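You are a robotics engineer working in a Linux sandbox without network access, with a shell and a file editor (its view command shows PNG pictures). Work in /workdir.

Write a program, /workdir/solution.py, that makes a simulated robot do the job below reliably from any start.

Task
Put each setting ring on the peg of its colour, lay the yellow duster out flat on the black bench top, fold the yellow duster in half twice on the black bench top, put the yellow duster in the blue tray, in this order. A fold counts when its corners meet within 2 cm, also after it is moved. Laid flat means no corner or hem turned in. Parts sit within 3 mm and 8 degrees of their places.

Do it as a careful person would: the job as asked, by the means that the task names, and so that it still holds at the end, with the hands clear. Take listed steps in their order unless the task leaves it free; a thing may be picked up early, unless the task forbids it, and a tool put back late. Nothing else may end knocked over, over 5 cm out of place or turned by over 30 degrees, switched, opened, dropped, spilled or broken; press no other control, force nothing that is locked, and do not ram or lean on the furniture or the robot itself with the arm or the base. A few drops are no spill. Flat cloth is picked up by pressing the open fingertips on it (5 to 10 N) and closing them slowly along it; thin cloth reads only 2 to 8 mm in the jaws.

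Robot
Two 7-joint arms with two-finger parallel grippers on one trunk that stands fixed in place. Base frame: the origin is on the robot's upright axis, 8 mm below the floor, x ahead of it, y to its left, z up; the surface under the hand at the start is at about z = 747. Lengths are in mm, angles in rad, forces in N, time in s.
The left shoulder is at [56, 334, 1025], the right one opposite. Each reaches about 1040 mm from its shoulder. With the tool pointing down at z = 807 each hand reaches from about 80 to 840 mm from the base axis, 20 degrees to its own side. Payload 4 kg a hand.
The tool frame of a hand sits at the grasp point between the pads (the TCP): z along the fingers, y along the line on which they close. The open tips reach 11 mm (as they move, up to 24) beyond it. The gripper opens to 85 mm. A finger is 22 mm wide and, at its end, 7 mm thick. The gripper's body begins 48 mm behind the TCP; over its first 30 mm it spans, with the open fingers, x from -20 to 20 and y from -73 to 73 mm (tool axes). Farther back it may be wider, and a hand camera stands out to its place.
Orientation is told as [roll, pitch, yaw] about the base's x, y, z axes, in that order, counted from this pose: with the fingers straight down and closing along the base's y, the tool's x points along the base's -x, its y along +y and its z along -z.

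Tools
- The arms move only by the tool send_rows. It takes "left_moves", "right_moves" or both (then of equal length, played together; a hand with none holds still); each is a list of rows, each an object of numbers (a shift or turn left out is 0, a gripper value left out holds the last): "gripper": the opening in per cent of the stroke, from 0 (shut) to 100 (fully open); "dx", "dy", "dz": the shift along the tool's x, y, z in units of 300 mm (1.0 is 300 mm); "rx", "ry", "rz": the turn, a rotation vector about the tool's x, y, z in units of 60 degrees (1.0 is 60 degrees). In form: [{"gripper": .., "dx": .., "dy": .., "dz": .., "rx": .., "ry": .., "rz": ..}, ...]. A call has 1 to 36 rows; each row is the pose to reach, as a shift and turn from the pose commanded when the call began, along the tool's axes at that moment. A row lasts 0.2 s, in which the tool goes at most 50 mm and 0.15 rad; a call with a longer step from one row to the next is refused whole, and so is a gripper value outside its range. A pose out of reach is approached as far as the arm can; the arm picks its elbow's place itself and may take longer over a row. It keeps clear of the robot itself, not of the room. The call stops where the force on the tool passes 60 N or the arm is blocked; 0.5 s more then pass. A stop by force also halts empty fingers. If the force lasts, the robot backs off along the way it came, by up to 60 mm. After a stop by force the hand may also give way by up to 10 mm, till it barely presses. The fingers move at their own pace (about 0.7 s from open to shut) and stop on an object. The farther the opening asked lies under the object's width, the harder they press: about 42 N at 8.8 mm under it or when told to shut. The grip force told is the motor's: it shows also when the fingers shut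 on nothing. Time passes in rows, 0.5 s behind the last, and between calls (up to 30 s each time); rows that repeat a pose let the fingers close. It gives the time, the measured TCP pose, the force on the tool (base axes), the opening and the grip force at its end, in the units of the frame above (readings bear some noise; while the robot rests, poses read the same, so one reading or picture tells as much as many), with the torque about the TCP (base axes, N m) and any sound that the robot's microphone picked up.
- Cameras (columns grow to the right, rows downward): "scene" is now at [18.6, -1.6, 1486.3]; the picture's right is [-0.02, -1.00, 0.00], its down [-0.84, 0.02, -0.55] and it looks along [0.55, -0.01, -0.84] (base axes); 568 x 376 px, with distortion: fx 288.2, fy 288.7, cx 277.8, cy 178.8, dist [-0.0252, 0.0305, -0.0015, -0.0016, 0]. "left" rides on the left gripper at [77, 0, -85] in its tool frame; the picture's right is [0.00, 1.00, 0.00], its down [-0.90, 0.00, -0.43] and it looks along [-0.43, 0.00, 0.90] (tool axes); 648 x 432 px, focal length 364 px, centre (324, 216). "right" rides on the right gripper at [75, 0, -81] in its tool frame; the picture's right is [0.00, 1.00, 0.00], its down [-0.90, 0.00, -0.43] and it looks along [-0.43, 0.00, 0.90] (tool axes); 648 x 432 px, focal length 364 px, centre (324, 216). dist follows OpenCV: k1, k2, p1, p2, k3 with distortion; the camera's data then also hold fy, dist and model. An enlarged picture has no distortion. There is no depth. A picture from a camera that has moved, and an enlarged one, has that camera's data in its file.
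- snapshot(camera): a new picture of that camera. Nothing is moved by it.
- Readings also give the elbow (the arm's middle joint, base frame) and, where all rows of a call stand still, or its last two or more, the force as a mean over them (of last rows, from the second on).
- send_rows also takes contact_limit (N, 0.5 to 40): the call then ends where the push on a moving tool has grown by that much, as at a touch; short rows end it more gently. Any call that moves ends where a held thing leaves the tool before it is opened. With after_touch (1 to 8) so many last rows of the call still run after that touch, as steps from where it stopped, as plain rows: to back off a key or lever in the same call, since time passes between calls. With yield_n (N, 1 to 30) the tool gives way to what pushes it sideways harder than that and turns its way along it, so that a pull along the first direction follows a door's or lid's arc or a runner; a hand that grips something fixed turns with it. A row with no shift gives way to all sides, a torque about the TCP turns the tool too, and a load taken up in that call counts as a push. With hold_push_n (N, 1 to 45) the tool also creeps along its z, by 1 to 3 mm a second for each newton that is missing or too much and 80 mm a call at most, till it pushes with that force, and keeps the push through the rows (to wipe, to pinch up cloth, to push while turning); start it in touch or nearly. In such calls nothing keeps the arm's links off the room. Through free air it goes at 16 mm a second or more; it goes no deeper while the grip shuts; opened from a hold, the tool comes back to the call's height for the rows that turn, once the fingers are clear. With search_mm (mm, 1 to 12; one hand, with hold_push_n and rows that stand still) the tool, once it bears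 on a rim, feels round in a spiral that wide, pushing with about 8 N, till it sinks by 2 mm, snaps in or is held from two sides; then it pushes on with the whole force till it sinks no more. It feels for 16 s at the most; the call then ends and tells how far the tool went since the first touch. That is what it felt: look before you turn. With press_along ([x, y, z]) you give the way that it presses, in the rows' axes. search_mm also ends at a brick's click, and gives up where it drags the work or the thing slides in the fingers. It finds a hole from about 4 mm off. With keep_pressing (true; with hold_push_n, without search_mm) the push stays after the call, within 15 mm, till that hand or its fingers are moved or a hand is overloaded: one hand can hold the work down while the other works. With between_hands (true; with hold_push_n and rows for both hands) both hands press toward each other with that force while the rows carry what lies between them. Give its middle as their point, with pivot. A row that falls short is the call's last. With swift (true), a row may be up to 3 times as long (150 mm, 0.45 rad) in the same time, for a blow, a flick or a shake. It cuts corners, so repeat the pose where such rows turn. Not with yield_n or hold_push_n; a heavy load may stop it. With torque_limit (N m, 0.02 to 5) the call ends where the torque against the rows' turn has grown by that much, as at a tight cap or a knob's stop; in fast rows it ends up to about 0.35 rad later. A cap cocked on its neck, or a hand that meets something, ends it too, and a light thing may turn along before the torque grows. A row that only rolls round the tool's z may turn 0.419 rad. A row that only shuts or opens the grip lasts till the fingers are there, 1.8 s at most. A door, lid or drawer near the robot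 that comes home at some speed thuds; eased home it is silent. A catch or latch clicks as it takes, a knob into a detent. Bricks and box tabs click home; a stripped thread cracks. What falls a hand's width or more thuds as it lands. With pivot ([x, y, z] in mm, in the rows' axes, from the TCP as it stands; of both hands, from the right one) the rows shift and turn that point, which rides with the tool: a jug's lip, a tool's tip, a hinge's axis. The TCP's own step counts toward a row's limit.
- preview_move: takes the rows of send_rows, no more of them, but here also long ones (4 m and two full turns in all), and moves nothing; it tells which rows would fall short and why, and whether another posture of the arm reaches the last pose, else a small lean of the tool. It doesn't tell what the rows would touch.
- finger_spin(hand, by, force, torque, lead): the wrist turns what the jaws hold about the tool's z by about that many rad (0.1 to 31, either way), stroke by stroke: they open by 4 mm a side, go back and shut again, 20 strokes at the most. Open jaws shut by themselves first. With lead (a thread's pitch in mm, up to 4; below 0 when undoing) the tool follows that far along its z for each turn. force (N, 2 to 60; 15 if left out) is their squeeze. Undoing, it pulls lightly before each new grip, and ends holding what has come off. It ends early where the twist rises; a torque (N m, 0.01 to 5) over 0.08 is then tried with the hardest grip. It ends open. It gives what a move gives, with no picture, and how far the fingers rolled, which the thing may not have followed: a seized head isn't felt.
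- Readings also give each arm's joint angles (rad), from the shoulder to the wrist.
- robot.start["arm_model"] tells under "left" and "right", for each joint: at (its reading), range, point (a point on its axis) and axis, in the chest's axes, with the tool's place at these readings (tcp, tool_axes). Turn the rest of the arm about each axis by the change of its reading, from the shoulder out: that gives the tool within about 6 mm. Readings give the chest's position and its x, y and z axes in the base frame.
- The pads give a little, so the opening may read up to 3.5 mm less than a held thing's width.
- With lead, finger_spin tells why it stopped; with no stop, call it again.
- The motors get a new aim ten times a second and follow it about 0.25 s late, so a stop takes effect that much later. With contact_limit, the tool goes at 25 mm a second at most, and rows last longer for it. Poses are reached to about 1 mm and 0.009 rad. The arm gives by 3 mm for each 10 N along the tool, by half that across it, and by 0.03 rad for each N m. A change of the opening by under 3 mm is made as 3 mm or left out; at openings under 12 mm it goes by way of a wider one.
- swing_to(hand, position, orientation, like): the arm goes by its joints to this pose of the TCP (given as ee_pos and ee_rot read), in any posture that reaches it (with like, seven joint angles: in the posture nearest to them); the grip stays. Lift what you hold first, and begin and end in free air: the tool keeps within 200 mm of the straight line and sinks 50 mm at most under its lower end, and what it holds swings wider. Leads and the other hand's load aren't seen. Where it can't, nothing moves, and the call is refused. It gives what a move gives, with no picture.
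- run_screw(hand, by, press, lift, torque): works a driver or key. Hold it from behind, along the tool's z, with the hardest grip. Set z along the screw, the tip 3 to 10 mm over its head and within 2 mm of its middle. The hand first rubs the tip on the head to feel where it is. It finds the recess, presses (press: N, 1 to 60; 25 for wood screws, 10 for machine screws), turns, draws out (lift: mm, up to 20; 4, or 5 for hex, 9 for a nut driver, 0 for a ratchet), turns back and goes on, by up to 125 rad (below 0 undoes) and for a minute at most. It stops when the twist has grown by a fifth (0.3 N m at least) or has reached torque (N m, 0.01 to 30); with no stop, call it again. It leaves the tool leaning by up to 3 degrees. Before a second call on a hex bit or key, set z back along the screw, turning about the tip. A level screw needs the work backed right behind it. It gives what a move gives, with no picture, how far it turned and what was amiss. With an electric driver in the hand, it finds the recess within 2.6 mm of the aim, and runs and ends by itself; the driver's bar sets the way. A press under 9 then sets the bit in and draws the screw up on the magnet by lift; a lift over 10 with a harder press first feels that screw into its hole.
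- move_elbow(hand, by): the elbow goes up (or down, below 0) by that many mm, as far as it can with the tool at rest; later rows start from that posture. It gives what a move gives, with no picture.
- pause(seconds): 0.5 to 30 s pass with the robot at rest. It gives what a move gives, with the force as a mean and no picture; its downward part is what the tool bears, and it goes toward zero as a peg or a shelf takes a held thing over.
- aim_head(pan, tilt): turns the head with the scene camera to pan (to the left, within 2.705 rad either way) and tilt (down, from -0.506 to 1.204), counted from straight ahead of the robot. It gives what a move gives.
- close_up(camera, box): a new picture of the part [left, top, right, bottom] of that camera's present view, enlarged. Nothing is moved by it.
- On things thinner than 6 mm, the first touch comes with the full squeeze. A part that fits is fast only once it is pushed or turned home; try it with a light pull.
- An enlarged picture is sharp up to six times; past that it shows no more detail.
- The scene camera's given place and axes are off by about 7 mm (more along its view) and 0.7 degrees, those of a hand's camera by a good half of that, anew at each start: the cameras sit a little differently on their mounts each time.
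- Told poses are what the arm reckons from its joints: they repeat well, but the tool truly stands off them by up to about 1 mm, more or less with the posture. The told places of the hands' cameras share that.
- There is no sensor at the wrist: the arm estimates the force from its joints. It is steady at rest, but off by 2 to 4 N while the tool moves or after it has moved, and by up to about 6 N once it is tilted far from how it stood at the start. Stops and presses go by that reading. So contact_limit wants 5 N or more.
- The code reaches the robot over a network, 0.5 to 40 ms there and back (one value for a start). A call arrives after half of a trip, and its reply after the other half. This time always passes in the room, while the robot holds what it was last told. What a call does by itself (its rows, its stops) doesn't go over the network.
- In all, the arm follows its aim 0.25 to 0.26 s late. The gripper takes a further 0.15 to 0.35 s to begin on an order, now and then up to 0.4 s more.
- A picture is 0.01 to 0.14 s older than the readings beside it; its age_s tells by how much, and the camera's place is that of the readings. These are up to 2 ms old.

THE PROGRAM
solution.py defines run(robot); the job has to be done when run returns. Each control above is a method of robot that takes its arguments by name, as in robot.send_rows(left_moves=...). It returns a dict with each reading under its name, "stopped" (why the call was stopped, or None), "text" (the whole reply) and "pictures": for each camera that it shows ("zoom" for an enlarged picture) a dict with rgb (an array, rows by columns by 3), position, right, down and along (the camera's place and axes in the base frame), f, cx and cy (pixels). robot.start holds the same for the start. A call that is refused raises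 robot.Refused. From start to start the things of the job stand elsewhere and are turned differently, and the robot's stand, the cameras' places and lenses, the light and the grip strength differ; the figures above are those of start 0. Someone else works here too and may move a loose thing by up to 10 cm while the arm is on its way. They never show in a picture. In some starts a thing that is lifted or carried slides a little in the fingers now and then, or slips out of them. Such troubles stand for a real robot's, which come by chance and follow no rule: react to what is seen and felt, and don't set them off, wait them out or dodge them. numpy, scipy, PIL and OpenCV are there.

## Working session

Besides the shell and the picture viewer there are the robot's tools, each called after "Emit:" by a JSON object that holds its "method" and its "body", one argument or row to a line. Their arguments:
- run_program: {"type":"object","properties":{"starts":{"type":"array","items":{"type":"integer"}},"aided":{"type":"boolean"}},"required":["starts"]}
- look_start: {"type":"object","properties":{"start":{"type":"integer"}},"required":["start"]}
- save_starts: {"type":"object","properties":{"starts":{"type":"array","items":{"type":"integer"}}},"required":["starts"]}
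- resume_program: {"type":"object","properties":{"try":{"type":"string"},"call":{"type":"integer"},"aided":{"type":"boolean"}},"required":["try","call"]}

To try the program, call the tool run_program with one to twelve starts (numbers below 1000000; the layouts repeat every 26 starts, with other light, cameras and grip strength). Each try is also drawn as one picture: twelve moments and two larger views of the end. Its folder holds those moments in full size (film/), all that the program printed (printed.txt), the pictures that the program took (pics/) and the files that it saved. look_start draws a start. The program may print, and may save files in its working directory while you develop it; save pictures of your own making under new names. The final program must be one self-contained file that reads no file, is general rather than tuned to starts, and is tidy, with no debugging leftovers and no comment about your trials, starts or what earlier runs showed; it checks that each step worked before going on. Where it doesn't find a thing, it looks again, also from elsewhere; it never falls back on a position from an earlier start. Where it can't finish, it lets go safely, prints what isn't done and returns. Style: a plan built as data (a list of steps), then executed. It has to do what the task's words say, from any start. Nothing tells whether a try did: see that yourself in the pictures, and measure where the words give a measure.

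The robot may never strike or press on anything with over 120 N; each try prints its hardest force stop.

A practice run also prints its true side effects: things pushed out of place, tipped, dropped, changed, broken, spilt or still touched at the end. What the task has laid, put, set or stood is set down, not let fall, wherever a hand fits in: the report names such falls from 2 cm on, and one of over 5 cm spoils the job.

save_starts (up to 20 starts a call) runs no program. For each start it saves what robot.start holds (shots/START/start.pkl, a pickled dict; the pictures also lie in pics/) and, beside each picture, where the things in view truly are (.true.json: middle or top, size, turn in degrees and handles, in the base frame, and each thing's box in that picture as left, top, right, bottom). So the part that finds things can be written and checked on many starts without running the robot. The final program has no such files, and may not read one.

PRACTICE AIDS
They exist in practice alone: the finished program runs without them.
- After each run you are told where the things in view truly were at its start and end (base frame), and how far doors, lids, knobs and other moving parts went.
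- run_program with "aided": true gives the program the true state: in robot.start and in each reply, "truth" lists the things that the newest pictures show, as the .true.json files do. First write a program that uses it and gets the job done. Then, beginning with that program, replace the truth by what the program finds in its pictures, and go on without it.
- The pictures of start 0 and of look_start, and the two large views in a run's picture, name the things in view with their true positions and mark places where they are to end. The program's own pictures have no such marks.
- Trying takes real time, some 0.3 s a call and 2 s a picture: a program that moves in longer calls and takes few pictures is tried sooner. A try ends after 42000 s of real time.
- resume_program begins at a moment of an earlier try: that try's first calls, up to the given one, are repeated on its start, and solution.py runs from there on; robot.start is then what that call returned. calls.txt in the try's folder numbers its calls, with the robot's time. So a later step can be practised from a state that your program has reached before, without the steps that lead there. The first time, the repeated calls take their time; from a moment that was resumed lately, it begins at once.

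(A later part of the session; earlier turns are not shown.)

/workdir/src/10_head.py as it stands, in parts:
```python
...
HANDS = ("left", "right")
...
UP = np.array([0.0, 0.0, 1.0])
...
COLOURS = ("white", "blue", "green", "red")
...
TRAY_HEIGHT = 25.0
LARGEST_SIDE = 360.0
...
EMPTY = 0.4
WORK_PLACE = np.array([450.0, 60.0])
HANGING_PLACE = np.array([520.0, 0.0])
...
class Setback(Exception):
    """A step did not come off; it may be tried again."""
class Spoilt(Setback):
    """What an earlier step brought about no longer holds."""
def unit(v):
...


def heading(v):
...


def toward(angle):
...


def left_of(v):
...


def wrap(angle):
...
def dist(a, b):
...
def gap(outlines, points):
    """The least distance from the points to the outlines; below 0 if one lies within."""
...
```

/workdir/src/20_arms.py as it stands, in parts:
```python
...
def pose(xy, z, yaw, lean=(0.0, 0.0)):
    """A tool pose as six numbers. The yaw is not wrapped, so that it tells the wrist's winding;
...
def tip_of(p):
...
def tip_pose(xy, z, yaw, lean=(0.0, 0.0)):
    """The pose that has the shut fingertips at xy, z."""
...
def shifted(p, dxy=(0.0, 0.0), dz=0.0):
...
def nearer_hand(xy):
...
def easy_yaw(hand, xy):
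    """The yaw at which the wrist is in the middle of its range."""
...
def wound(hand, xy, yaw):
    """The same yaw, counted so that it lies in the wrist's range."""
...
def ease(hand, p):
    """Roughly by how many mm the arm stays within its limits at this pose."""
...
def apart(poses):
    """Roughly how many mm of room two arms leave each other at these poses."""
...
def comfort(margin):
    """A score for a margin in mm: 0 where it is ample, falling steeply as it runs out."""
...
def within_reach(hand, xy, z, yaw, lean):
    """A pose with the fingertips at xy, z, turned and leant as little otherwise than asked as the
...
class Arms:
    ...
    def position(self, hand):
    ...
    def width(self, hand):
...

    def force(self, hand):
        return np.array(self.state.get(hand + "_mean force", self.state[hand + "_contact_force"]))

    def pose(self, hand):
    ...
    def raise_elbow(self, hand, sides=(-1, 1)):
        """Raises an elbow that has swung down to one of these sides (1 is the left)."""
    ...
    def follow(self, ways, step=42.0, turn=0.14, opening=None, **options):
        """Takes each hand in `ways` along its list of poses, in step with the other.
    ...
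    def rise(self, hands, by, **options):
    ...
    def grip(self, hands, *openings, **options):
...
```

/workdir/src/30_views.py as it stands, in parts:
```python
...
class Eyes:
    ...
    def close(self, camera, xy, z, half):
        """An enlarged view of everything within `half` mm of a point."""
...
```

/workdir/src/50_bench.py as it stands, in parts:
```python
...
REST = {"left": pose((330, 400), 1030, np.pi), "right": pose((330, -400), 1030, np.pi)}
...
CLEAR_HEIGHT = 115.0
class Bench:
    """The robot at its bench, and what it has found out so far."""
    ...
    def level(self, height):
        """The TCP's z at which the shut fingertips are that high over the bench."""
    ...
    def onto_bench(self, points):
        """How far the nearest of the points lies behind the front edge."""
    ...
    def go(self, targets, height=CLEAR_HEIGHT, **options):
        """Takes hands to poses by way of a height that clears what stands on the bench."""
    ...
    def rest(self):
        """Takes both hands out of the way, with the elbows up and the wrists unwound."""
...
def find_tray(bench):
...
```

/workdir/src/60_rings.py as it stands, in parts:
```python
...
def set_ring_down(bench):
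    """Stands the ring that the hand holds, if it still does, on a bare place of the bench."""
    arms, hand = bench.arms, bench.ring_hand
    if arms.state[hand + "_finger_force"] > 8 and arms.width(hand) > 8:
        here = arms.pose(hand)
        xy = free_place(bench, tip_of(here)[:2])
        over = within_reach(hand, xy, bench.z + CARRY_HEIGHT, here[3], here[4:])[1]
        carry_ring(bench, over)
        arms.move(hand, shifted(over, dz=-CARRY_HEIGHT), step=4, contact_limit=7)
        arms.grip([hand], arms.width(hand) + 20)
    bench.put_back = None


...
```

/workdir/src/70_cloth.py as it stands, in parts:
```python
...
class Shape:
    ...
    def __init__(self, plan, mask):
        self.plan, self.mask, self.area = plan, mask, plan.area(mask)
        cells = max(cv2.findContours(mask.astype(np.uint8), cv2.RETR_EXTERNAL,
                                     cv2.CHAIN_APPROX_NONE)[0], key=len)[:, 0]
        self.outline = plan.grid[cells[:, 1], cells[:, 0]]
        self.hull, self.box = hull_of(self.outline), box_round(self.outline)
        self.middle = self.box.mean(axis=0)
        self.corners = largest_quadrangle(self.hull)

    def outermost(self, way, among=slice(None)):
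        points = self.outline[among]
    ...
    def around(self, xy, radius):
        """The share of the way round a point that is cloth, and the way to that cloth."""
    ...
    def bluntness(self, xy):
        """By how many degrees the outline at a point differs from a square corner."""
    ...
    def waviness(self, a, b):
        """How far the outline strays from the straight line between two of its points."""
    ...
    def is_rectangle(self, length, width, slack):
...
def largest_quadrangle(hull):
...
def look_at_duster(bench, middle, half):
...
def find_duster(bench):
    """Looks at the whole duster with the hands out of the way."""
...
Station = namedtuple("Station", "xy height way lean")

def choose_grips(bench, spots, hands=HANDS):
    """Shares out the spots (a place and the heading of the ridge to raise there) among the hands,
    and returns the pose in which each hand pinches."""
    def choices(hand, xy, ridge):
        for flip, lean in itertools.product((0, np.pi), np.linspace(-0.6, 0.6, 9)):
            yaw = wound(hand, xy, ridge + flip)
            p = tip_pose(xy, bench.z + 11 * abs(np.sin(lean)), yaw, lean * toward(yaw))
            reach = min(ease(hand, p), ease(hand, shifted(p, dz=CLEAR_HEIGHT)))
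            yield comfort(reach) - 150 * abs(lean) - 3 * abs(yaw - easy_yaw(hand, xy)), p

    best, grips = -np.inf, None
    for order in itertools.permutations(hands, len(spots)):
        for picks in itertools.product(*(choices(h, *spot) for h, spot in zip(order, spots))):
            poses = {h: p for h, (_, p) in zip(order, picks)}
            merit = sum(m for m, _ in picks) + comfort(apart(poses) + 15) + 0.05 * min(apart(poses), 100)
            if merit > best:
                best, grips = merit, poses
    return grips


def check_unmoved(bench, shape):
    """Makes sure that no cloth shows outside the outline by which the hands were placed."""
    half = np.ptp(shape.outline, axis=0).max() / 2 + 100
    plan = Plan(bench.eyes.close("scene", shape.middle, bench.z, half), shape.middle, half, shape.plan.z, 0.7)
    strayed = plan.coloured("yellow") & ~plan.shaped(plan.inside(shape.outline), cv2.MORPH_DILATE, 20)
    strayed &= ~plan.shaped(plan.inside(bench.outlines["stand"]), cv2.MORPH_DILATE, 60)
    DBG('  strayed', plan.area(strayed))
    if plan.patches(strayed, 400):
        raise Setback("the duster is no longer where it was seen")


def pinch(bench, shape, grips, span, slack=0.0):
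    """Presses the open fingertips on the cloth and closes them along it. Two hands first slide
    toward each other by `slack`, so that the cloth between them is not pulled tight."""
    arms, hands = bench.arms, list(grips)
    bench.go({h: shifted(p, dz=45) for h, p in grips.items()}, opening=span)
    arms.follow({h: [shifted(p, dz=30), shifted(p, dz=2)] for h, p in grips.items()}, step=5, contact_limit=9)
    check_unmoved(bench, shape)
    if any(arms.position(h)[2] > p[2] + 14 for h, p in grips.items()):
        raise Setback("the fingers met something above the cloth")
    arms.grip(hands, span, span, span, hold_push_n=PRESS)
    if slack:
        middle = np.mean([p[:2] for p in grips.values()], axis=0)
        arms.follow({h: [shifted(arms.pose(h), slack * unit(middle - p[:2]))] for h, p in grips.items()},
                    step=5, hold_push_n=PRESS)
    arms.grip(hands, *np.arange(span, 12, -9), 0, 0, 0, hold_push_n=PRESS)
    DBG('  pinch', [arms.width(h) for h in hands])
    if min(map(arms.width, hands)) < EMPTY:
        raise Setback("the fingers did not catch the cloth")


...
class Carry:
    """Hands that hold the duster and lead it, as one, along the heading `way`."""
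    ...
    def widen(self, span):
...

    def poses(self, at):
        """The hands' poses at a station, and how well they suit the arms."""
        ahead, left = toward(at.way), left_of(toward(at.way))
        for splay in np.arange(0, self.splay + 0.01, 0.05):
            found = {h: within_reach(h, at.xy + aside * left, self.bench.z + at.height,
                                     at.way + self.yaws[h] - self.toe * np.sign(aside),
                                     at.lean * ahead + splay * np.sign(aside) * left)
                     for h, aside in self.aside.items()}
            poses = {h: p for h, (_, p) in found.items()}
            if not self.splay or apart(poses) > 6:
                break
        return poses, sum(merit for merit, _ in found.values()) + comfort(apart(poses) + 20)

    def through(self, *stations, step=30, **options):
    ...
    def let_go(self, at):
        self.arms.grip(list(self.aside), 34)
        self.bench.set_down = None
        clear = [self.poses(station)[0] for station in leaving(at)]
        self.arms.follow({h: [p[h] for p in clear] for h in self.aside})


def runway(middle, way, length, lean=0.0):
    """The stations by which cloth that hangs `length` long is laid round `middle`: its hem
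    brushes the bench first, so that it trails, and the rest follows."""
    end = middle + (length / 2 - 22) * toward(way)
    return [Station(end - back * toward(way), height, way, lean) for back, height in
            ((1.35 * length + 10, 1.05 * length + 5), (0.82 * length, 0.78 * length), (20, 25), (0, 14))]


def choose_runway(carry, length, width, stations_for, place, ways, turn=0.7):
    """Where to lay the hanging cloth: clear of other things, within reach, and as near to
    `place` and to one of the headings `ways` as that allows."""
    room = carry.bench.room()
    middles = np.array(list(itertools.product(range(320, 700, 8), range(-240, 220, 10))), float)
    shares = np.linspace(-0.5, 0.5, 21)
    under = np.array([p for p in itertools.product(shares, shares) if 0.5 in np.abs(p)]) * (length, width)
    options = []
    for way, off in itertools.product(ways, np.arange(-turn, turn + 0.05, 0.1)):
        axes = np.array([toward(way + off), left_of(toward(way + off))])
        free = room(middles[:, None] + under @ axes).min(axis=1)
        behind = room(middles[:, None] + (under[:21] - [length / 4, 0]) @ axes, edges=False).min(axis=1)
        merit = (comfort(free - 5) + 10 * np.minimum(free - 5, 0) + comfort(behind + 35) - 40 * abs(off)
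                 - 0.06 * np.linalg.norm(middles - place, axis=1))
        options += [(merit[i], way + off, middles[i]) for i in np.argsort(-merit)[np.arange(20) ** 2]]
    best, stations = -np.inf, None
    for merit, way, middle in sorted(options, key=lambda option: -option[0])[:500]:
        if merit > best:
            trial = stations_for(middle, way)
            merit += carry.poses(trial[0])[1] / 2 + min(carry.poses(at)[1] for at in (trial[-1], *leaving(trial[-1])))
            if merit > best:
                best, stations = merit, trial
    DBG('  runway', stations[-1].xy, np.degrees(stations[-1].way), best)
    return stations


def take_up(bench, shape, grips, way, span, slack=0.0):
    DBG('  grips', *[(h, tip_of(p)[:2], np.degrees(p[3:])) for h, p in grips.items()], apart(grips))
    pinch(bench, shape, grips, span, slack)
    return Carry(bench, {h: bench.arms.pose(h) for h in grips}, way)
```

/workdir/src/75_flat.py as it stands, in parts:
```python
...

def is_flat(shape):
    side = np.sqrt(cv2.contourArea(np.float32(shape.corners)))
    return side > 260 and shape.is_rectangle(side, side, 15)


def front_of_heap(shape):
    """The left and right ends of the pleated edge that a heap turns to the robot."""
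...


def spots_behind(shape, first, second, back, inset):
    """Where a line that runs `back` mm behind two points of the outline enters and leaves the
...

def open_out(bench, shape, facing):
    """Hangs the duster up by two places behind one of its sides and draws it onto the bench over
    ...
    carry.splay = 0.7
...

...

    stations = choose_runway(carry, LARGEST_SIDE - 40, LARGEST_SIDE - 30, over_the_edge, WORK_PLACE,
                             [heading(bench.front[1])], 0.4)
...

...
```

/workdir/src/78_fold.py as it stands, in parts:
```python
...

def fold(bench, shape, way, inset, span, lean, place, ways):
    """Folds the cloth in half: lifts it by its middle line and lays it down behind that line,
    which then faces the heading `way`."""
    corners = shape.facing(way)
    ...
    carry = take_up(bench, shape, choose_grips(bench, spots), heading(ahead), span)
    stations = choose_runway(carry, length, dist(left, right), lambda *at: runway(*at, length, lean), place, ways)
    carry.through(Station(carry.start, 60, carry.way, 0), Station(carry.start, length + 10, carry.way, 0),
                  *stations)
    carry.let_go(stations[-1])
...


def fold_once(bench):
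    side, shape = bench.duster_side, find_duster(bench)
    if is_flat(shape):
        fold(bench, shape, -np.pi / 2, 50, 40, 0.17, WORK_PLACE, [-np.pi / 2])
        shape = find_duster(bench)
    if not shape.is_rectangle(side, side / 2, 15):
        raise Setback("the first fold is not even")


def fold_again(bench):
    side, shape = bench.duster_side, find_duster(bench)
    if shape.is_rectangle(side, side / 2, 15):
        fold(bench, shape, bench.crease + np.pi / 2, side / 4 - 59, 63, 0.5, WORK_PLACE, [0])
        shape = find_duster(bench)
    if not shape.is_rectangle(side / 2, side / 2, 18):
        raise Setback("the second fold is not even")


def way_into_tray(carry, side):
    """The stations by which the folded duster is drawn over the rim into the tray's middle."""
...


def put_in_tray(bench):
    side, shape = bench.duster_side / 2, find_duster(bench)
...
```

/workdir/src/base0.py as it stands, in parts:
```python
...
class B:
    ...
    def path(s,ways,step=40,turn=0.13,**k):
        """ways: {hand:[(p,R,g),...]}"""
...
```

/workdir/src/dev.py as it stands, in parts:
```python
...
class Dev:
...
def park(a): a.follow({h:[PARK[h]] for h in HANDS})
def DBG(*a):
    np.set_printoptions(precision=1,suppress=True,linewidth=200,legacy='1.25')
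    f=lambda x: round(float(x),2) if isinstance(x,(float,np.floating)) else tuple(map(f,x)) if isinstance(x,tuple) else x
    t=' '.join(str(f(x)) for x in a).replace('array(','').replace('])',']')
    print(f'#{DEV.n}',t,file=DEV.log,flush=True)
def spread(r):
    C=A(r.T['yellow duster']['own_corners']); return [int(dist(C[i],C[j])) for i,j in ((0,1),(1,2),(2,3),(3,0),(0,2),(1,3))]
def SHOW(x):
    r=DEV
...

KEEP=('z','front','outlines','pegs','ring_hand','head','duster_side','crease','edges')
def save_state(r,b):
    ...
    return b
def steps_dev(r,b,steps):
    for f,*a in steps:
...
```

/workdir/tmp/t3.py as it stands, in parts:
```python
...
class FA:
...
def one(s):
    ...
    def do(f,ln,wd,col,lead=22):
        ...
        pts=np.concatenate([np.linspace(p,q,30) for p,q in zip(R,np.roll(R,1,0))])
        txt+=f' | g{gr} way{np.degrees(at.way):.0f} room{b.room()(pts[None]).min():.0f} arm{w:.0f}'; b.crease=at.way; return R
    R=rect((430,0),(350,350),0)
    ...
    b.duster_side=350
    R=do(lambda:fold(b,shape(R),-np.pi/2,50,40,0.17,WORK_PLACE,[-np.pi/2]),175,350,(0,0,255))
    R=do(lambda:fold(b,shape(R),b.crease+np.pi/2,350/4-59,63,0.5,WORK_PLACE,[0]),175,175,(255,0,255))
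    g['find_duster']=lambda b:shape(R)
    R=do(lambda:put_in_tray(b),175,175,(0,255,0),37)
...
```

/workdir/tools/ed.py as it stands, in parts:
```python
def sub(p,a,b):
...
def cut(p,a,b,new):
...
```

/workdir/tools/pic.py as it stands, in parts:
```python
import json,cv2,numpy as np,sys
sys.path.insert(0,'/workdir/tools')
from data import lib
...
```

```bash
cd /workdir && export PYTHONPATH=$PYTHONPATH:tools && python3 - <<'E'
from ed import *
cut('70_cloth.py','def choose_grips','def check_unmoved','''def choose_grips(bench, spots, hands=HANDS, lift=CLEAR_HEIGHT, turns=(0.0,)):
    """Shares out the spots (a place and the heading of the ridge to raise there) among the hands.
    Returns the pose in which each hand pinches; None if the arms cannot do it."""
    def choices(hand, xy, ridge):
        for flip, turn, lean in itertools.product((0, np.pi), turns, np.linspace(-0.6, 0.6, 9)):
            yaw = wound(hand, xy, ridge + flip + turn)
            p = tip_pose(xy, bench.z + 11 * abs(np.sin(lean)), yaw, lean * toward(yaw))
            reach = min(ease(hand, p), ease(hand, shifted(p, dz=CLEAR_HEIGHT)))
            if reach > 0:
                yield comfort(reach) - 150 * abs(lean) - 90 * abs(turn) - 3 * abs(yaw - easy_yaw(hand, xy)), p

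    best, grips = -np.inf, None
    for order in itertools.permutations(hands, len(spots)):
        for picks in itertools.product(*(choices(h, *spot) for h, spot in zip(order, spots))):
            merit, poses = sum(m for m, _ in picks), {h: p for h, (_, p) in zip(order, picks)}
            if merit > best:
                room = min(apart(poses), apart({h: shifted(p, dz=lift) for h, p in poses.items()}))
                merit += comfort(room + 15) + 0.05 * min(room - 100, 0)
                if merit > best and room > -15:
                    best, grips = merit, poses
    return grips


''')
sub('70_cloth.py','''opening=span)
    arms.follow(''','''opening=span)
    for hand in hands:
        arms.raise_elbow(hand)
    arms.follow(''')
sub('70_cloth.py','''    def poses(self, at):''','''    def stretch(self, at, most):
        """Moves the hands apart till the cloth between them is taut, and eases it again."""
        if self.span < most:
            self.widen(most)
            self.through(at, step=3, contact_limit=7)
            self.widen(dist(*(tip_of(self.arms.pose(h)) for h in HANDS)) - 12)
            DBG('  span', self.span)

    @property
    def easiest_way(self):
        """The heading at which the two hands are side by side in front of the robot."""
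        ahead = heading(self.bench.front[1]) + (0 if self.aside["left"] > 0 else np.pi)
        return self.way + wrap(ahead - self.way)

    def poses(self, at):''')
cut('70_cloth.py','        self.bench.set_down = None\n','        clear = [','        self.bench.put_back = None\n')
cut('70_cloth.py','def runway','def choose_runway','''def runway(bench, length, lead, lean, middle, way):
    """The stations by which cloth that hangs `length` long is laid round `middle`, with the hands
    ending `lead` beyond it. The hem is first drawn over the bench's front edge, which combs out
    its corners, or else brushed along the top."""
    end, uphill = middle + lead * toward(way), bench.front[1] @ toward(way)
    if uphill > 0.8:
        outside = (bench.onto_bench(end) + 30 + 60 * lean) / uphill
        opening = (outside, 1.05 * length + 10), (outside, 0.62 * length), (35, 25 + 0.05 * length)
    else:
        opening = (1.35 * length + 10, 1.05 * length + 5), (0.82 * length, 0.78 * length), (20, 25)
    return [Station(end - back * toward(way), height, way, lean) for back, height in (*opening, (0, 14))]


''')
sub('70_cloth.py','def choose_runway(carry, length, width, stations_for, place, ways, turn=0.7):','def choose_runway(carry, length, width, stations_for, way, turn):')
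sub('70_cloth.py','''and as near to
    `place` and to one of the headings `ways` as that allows."""
    room = carry.bench.room()''','''and as near to the
    middle of the workplace and to the heading `way` as that allows."""
    room = carry.bench.room("duster")''')
sub('70_cloth.py','for way, off in itertools.product(ways, np.arange(-turn, turn + 0.05, 0.1)):','for off in np.arange(-turn, turn + 0.05, 0.1):')
sub('70_cloth.py','middles - place','middles - WORK_PLACE')
cut('70_cloth.py','def take_up',None,'''def lay_aside(bench):
    """Lays whatever cloth the hands still hold down on the bench."""
    arms, bench.put_back = bench.arms, None
    held = {h: arms.pose(h) for h in HANDS if EMPTY <= arms.width(h) < 20 and arms.state[h + "_finger_force"] > 8}
    for hand in set(HANDS) - set(held):
        bench.go({hand: REST[hand]})
    if held:
        *xy, height = np.mean([tip_of(p) for p in held.values()], axis=0) - bench.z * UP
        goal = WORK_PLACE + [min(height, 300) / 2, 0] if height > 70 else np.array(xy)
        arms.follow({h: [within_reach(h, tip_of(p)[:2] + goal - xy, bench.z + TRAY_HEIGHT + 10, p[3], p[4:])[1]]
                     for h, p in held.items()}, step=25)
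        arms.grip(list(held), 34)


def take_up(bench, shape, grips, way, span, slack=0.0):
    if grips is None:
        raise Spoilt("the duster lies out of the hands' reach")
    DBG('  grips', *[(h, tip_of(p)[:2], np.degrees(p[3:])) for h, p in grips.items()], apart(grips))
    bench.put_back = partial(lay_aside, bench)
    pinch(bench, shape, grips, span, slack)
    return Carry(bench, {h: bench.arms.pose(h) for h in grips}, way)
''')
sub('70_cloth.py','''    bench.put_back = partial(lay_aside, bench)
    pinch(bench, shape, grips, span, slack)
''','''    pinch(bench, shape, grips, span, slack)
    bench.put_back = partial(lay_aside, bench)
''')
sub('70_cloth.py','''    if min(map(arms.width, hands)) < EMPTY:
''','''    if min(map(arms.width, hands)) < EMPTY:
        arms.grip(hands, span)
''')
cut('75_flat.py','def open_out',None,'''def hem_merit(shape, facing):
    """How much the side that faces that way looks like a hem between two free corners: its
    length, less something for blunt ends."""
    a, b = shape.facing(facing)[:2]
    DBG('  hem', np.degrees(facing), dist(a, b), shape.bluntness(a), shape.bluntness(b), shape.waviness(a, b))
    return dist(a, b) - sum(6 * max(shape.bluntness(end) - 14, 0) for end in (a, b))


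def fetch(bench, shape):
    """Drags a duster that only one hand can reach to the middle of the workplace."""
    way = unit(WORK_PLACE - shape.middle)
    edge = shape.outermost(way)
    spot = edge + 30 * shape.around(edge, 25)[1], heading(left_of(way))
    carry = take_up(bench, shape, choose_grips(bench, [spot], turns=ANY_TURN), heading(way), 40)
    goal = Station(carry.start + WORK_PLACE - shape.middle, 20, carry.way, 0)
    carry.through(Station(carry.start, 70, carry.way, 0), goal._replace(height=70), goal)
    carry.let_go(goal)


def open_out(bench, shape, facing):
    """Hangs the duster up by two places behind one of its sides and lays it down so that the two
    corners that come last lie free. Returns the way that their side faces."""
    ends = front_of_heap(shape) if facing is None else shape.facing(facing)[:2]
    grips = choose_grips(bench, spots_behind(shape, *ends, 40, 11), turns=ANY_TURN)
    if grips is None:
        return fetch(bench, shape)
    way = heading(left_of(tip_of(grips["right"]) - tip_of(grips["left"])))
    carry = take_up(bench, shape, grips, way, 38)
    carry.splay = 0.7
    hanging = Station(HANGING_PLACE, 380, 0, 0)
    carry.through(Station(carry.start, 70, way, 0), step=20)
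    carry.through(Station((carry.start + HANGING_PLACE) / 2, 280, way / 2, 0), hanging)
    carry.stretch(hanging, LARGEST_SIDE - 60)
    SHOW(bench.eyes.close("scene", HANGING_PLACE, bench.z + 280, 250))
    stations = choose_runway(carry, LARGEST_SIDE - 40, LARGEST_SIDE - 30,
                             partial(runway, bench, LARGEST_SIDE, LARGEST_SIDE / 2 - 50, 0),
                             heading(bench.front[1]), 0.4)
    stations[-1] = stations[-1]._replace(height=20)
    trailing = stations[-1].way + np.pi
    for carry.toe, enough in ((0.0, 250), (-0.5, PLEATED_HEM), (-0.2, 0)):
        carry.through(hanging, *stations)
        if hem_merit(look_at_duster(bench, stations[-1].xy + 130 * toward(trailing), 250), trailing) > enough:
            break
    carry.let_go(stations[-1])
    return trailing


def corner_grips(bench, shape, facing):
    corners = shape.facing(facing)[:2]
    inward = [shape.around(corner, 25)[1] for corner in corners]
    spots = [(corner + 15 * way, heading(left_of(way))) for corner, way in zip(corners, inward)]
    return choose_grips(bench, spots, lift=200, turns=(0.0, 0.4, -0.4))


def lay_by_corners(bench, shape, facing):
    """Hangs the duster up by the two corners of one side and lays it down behind them. Returns
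    the way that the opposite side faces."""
    a, b = shape.facing(facing)[:2]
    side, way = dist(a, b), heading(left_of(a - b))
    carry = take_up(bench, shape, corner_grips(bench, shape, facing), way, 34, slack=6)
    carry.through(Station(carry.start, 50, way, 0), step=17)
    if side < WHOLE_HEM:
        raised = Station(carry.start, 150, way, 0)
        carry.through(raised)
        carry.stretch(raised, LARGEST_SIDE - 32)
        side = max(carry.span + 33, dist(*shape.facing(facing)[1:3]), LARGEST_SIDE - 10)
    carry.widen(carry.span - 4)
    stations = choose_runway(carry, side, side, partial(runway, bench, side, side / 2 - 22, 0), carry.easiest_way, 1.6)
    carry.through(Station((2 * carry.start + stations[0].xy) / 3, side, (way + stations[0].way) / 2, 0), *stations)
    DBG('  widths', [bench.arms.width(h) for h in HANDS], [bench.arms.force(h)[1] for h in HANDS])
    carry.let_go(stations[-1])
    return stations[-1].way + np.pi


def best_side(bench, shape, trailing):
    """The way that the side faces which is the best to hang the duster by; the side that it last
    hung by counts for less. None if no side will do."""
    sides = []
    for a, b in zip(shape.corners, np.roll(shape.corners, -1, axis=0)):
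        facing = heading(left_of(a - b))
        merit = hem_merit(shape, facing)
        if dist(a, b) > PLEATED_HEM and dist(a, b) < LARGEST_SIDE + 15:
            sides.append((min(merit, WHOLE_HEM) + 60 * (merit > WHOLE_HEM) + 15 * np.cos(facing - trailing), facing))
    return next((facing for _, facing in sorted(sides, reverse=True) if corner_grips(bench, shape, facing)), None)


def lay_flat(bench):
    """Opens the duster out till it shows a hem, then hangs it by corners till it lies flat."""
    trailing, openings, hangings = None, 0, 0
    for attempt in range(9):
        shape = find_duster(bench)
        if is_flat(shape, 15 if attempt < 5 else 19):
            bench.duster_side = shape.side
            return
        if trailing is None and shape.side > 0.8 * LARGEST_SIDE:
            trailing, hangings = np.pi, 1
        facing = None
        if trailing is not None and not hangings and hem_merit(shape, trailing) > PLEATED_HEM:
            facing = trailing
        elif trailing is not None and (hangings or openings > 1):
            facing = best_side(bench, shape, trailing)
        if facing is None:
            trailing, openings, hangings = open_out(bench, shape, trailing), openings + 1, 0
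        else:
            trailing, hangings = lay_by_corners(bench, shape, facing), hangings + 1
    raise Setback("the duster does not lie flat yet")
''')
cut('75_flat.py','def is_flat','def front_of_heap','''PLEATED_HEM = 0.6 * LARGEST_SIDE
WHOLE_HEM = 0.92 * LARGEST_SIDE
ANY_TURN = (0.0, 0.4, -0.4, 0.8, -0.8, 1.2, -1.2)


def is_flat(shape, slack):
    return shape.side > 0.85 * LARGEST_SIDE and shape.is_rectangle(shape.side, shape.side, slack)


''')
sub('70_cloth.py','''        self.corners = largest_quadrangle(self.hull)
''','''        self.corners = largest_quadrangle(self.hull)
        self.side = np.sqrt(cv2.contourArea(np.float32(self.corners)))
''')
sub('78_fold.py','def fold(bench, shape, way, inset, span, lean, place, ways):','def fold(bench, shape, way, laid_way, inset, span, lean):')
sub('78_fold.py','''lifts it by its middle line and lays it down behind that line,
    which then faces the heading `way`."""''','''lifts it by its middle line, across the heading `way`, and lays
    it down behind that line, which then faces about the heading `laid_way`."""''')
cut('78_fold.py','    stations = choose_runway','    carry.through(Station(carry.start, 60','''    stations = choose_runway(carry, length, dist(left, right),
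                             partial(runway, bench, length, length / 2 - 22, lean), laid_way, 0.6)
''')
cut('78_fold.py','def fold_once','def way_into_tray','''def fold_once(bench):
    side, shape = bench.duster_side, find_duster(bench)
    if not is_flat(shape, 22):
        raise Spoilt("the duster no longer lies flat")
    fold(bench, shape, -np.pi / 2, -np.pi / 2, 50, 40, 0.17)
    if not find_duster(bench).is_rectangle(side, side / 2, 26):
        raise Spoilt("the first fold is not even")


def fold_again(bench):
    side, shape = bench.duster_side, find_duster(bench)
    if not shape.is_rectangle(side, side / 2, 28):
        raise Spoilt("the first fold has come apart")
    fold(bench, shape, bench.crease + np.pi / 2, heading(bench.front[1]), side / 4 - 59, 63, 0.5)
    if not find_duster(bench).is_rectangle(side / 2, side / 2, 26):
        raise Spoilt("the second fold is not even")


''')
cut('78_fold.py','def put_in_tray',None,'''def lies_in_tray(bench, shape):
    return max(gap([bench.outlines["tray"]], xy) for xy in shape.hull) < 0


def put_in_tray(bench):
    find_tray(bench)
    side, shape = bench.duster_side / 2, find_duster(bench)
    if shape.is_rectangle(side, side, 30) and not lies_in_tray(bench, shape):
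        right, left = shape.facing(bench.crease)[:2]
        ahead = left_of(unit(right - left))
        spot = (left + right) / 2 - 26 * ahead, heading(left - right)
        grips = choose_grips(bench, [spot], [nearer_hand(bench.outlines["tray"].mean(axis=0))])
        carry = take_up(bench, shape, grips, heading(ahead), 54)
        stations = way_into_tray(carry, side)
        carry.through(*stations)
        carry.let_go(stations[-1])
        bench.crease = stations[-1].way
        shape = find_duster(bench)
    if not shape.is_rectangle(side, side, 30):
        raise Spoilt("the folds have come apart")
    DBG('  in tray', max(gap([bench.outlines["tray"]], xy) for xy in shape.hull))
    if not lies_in_tray(bench, shape):
        raise Setback("the duster does not lie within the tray")
''')
E
cat > src/80_plan.py <<'E'


# ---------------------------------------------------------------------------------------------
# The plan
# ---------------------------------------------------------------------------------------------

Step = namedtuple("Step", "aim action tries rests_on", defaults=(3, None))

LAY_FLAT = Step("lay the duster out flat", lay_flat, 4)
STEPS = [
    Step("move the hands out of the way", get_ready),
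    Step("measure the bench's height", feel_bench),
    Step("find the pegs", find_stand),
    Step("find the duster", find_duster),
    Step("find the tray", find_tray),
    Step("find the rings", find_rings),
    *(Step(f"put the {colour} ring on its peg", partial(put_ring, colour=colour), 7) for colour in COLOURS),
    Step("fit the head's camera to the hand's", calibrate_head),
    LAY_FLAT,
    Step("fold the duster in half", fold_once, 5, LAY_FLAT),
    Step("fold the duster in half again", fold_again, 5, LAY_FLAT),
    Step("put the duster in the tray", put_in_tray, 5, LAY_FLAT),
    Step("see that the rings are still on their pegs", check_rings),
]


def let_go_safely(bench):
    """Sets down what the hands hold, opens them a little and takes them out of the way."""
    arms = bench.arms
    if bench.put_back:
        with contextlib.suppress(Setback):
            bench.put_back()
        bench.put_back = None
    for hand in HANDS:
        if dist(arms.position(hand), REST[hand][:3]) > 20:
            with contextlib.suppress(Setback):
                if arms.holds(hand):
                    arms.rise([hand], bench.level(5) - arms.position(hand)[2], step=5, contact_limit=8)
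                    arms.grip([hand], arms.width(hand) + 25)
                arms.rise([hand], max(bench.level(CLEAR_HEIGHT) - arms.position(hand)[2], 0))
    with contextlib.suppress(Setback):
        bench.rest()


def execute(bench, steps):
    """Takes the steps in order; repeats one that fails, after the one it rests on if need be."""
    at, failures = 0, Counter()
    while at < len(steps):
        step = steps[at]
        try:
            DBG('STEP', step.aim, bench)
            step.action(bench)
            at += 1
        except (Setback, ValueError, IndexError, cv2.error) as trouble:
            DBG('SETBACK', trouble)
            print(f"Could not {step.aim} this time: {trouble}")
            let_go_safely(bench)
            failures[step.aim] += 1
            if isinstance(trouble, Spoilt) and step.rests_on:
                at = steps.index(step.rests_on)
            if failures[step.aim] >= step.tries:
                print("Not done: " + "; ".join(step.aim for step in steps[at:]))
                return
    print("All steps are done.")


def run(robot):
    execute(Bench(robot), STEPS)
E
python3 - <<'E'
import sys; sys.path.insert(0,'/workdir/tools')
from ed import *
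sub('20_arms.py','''    def force(self''','''    def holds(self, hand):
        return self.width(hand) >= EMPTY and self.state[hand + "_finger_force"] > 8

    def force(self''')
sub('70_cloth.py','EMPTY <= arms.width(h) < 20 and arms.state[h + "_finger_force"] > 8','arms.holds(h)')
sub('60_rings.py','arms.state[hand + "_finger_force"] > 8 and arms.width(hand) > 8','arms.holds(hand)')
sub('dev.py','''def DBG(*a):
''','''def DBG(*a):
    if a[0]=='STEP':
        if a[1].startswith(('lay','fold','put the duster')): save_state(DEV,a[2])
        a=a[:2]
    if a[0]=='SETBACK':
        print('#',DEV.n,end=' ')
        if not isinstance(a[1],Setback): import traceback; print(traceback.format_exc()[-600:])
''')
sub('dev.py',"'crease','edges')","'crease','edges','radii','seated')")
cut('dev.py','def steps_dev',None,'')
E
tools/exp.sh <<'E'
def run(robot):
    r=Dev(robot,False); b=Bench(r)
    execute(b,STEPS)
    print(spread(r),f'{time.time()-r.t0:.0f}s')
E
sed -i 's/-np.pi\/2,50,40,0.17,WORK_PLACE,\[-np.pi\/2\]/-np.pi\/2,-np.pi\/2,50,40,0.17/; s/350\/4-59,63,0.5,WORK_PLACE,\[0\]/heading(b.front[1]),350\/4-59,63,0.5/; s/b.room()/b.room("duster")/' tmp/t3.py
sed -i "s/g\['find_duster'\]=lambda b:shape(R)/g['find_duster']=lambda b:shape(R); g['find_tray']=lambda b:0; Shape.is_rectangle=lambda *a:True/" tmp/t3.py; python3 tmp/t3.py
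```

```text
 0 | g(40, 99, (0.0)) way184 room17 arm-30 | g(206, 85, (0.0)) way-84 room41 arm-2 | g(110, 10, (0.0)) way4 room73 arm-13 | g(189, 99, (0.0)) way-99 room-43 arm0 2s
 1 | g(38, 99, (0.0)) way121 room18 arm-186 | g(110, 78, (0.0)) way-90 room43 arm-12 | g(90, 10, (0.0)) way-2 room38 arm-12 | g(169, 99, (0.0)) way-122 room-43 arm0 5s
 2 | g(39, 99, (0.0)) way184 room31 arm-42 | g(135, 68, (0.0)) way-79 room38 arm0 | g(102, 10, (0.0)) way4 room83 arm-6 | g(127, 99, (0.0)) way-85 room-45 arm0 2s
 3 | g(37, 99, (0.0)) way178 room25 arm-38 | g(96, 65, (0.0)) way-90 room39 arm-6 | g(100, 10, (0.0)) way-2 room83 arm-12 | g(150, 99, (0.0)) way-91 room-46 arm0 2s
 4 | g(38, 99, (0.0)) way186 room31 arm-45 | g(151, 72, (0.0)) way-79 room35 arm0 | g(103, 10, (0.0)) way6 room46 arm-5 | g(196, 99, (0.0)) way-86 room-43 arm0 2s
 5 | g(40, 99, (0.0)) way182 room35 arm-45 | g(85, 68, (0.0)) way-79 room35 arm0 | g(99, 10, (0.0)) way2 room70 arm-5 | g(191, 99, (0.0)) way-33 room-43 arm0 3s
 6 | g(37, 99, (0.0)) way178 room30 arm-36 | g(161, 73, (0.0)) way-90 room38 arm-6 | g(107, 10, (0.0)) way-2 room82 arm-11 | g(164, 99, (0.0)) way-94 room-45 arm0 3s
 7 | g(40, 99, (0.0)) way178 room37 arm-42 | g(142, 65, (0.0)) way-90 room39 arm-6 | g(110, 10, (0.0)) way-2 room73 arm-9 | g(156, 99, (0.0)) way-107 room-43 arm0 3s
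 8 | g(37, 99, (0.0)) way174 room36 arm-65 | g(41, 3, (0.3)) way-96 room39 arm-12 | g(108, 10, (0.0)) way-6 room38 arm-11 | g(172, 99, (0.0)) way-127 room-43 arm-1 1s
 9 | g(38, 99, (0.0)) way182 room60 arm-42 | g(150, 66, (0.0)) way-90 room38 arm0 | g(106, 10, (0.0)) way2 room83 arm-16 | g(211, 99, (0.0)) way-57 room-43 arm0 3s
10 | g(38, 99, (0.0)) way176 room35 arm-42 | g(120, 69, (0.0)) way-90 room39 arm-6 | g(106, 10, (0.0)) way-4 room55 arm-14 | g(157, 99, (0.0)) way-96 room-44 arm0 3s
11 | g(38, 99, (0.0)) way175 room34 arm-42 | g(143, 74, (0.0)) way-90 room36 arm-6 | g(109, 10, (0.0)) way-5 room68 arm-11 | g(166, 99, (0.0)) way-100 room-44 arm0 2s
12 | g(41, 99, (0.0)) way182 room51 arm-42 | g(77, 55, (0.0)) way-90 room40 arm-7 | g(100, 10, (0.0)) way2 room70 arm-11 | g(190, 99, (0.0)) way-85 room-45 arm0 3s
13 | g(37, 99, (0.0)) way176 room9 arm-36 | g(66, 78, (0.0)) way-90 room32 arm0 | g(103, 10, (0.0)) way-4 room76 arm-12 | g(172, 99, (0.0)) way-96 room-44 arm0 3s
14 | g(39, 99, (0.0)) way184 room52 arm-42 | g(151, 70, (0.0)) way-84 room41 arm-4 | g(111, 10, (0.0)) way4 room73 arm-12 | g(209, 99, (0.0)) way-81 room-43 arm-3 3s
15 | g(39, 99, (0.0)) way159 room27 arm-326 | g(28, -1, (0.6)) way-96 room38 arm-18 | g(124, 10, (0.0)) way-4 room37 arm0 | g(196, 99, (0.0)) way-88 room-45 arm0 3s
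```

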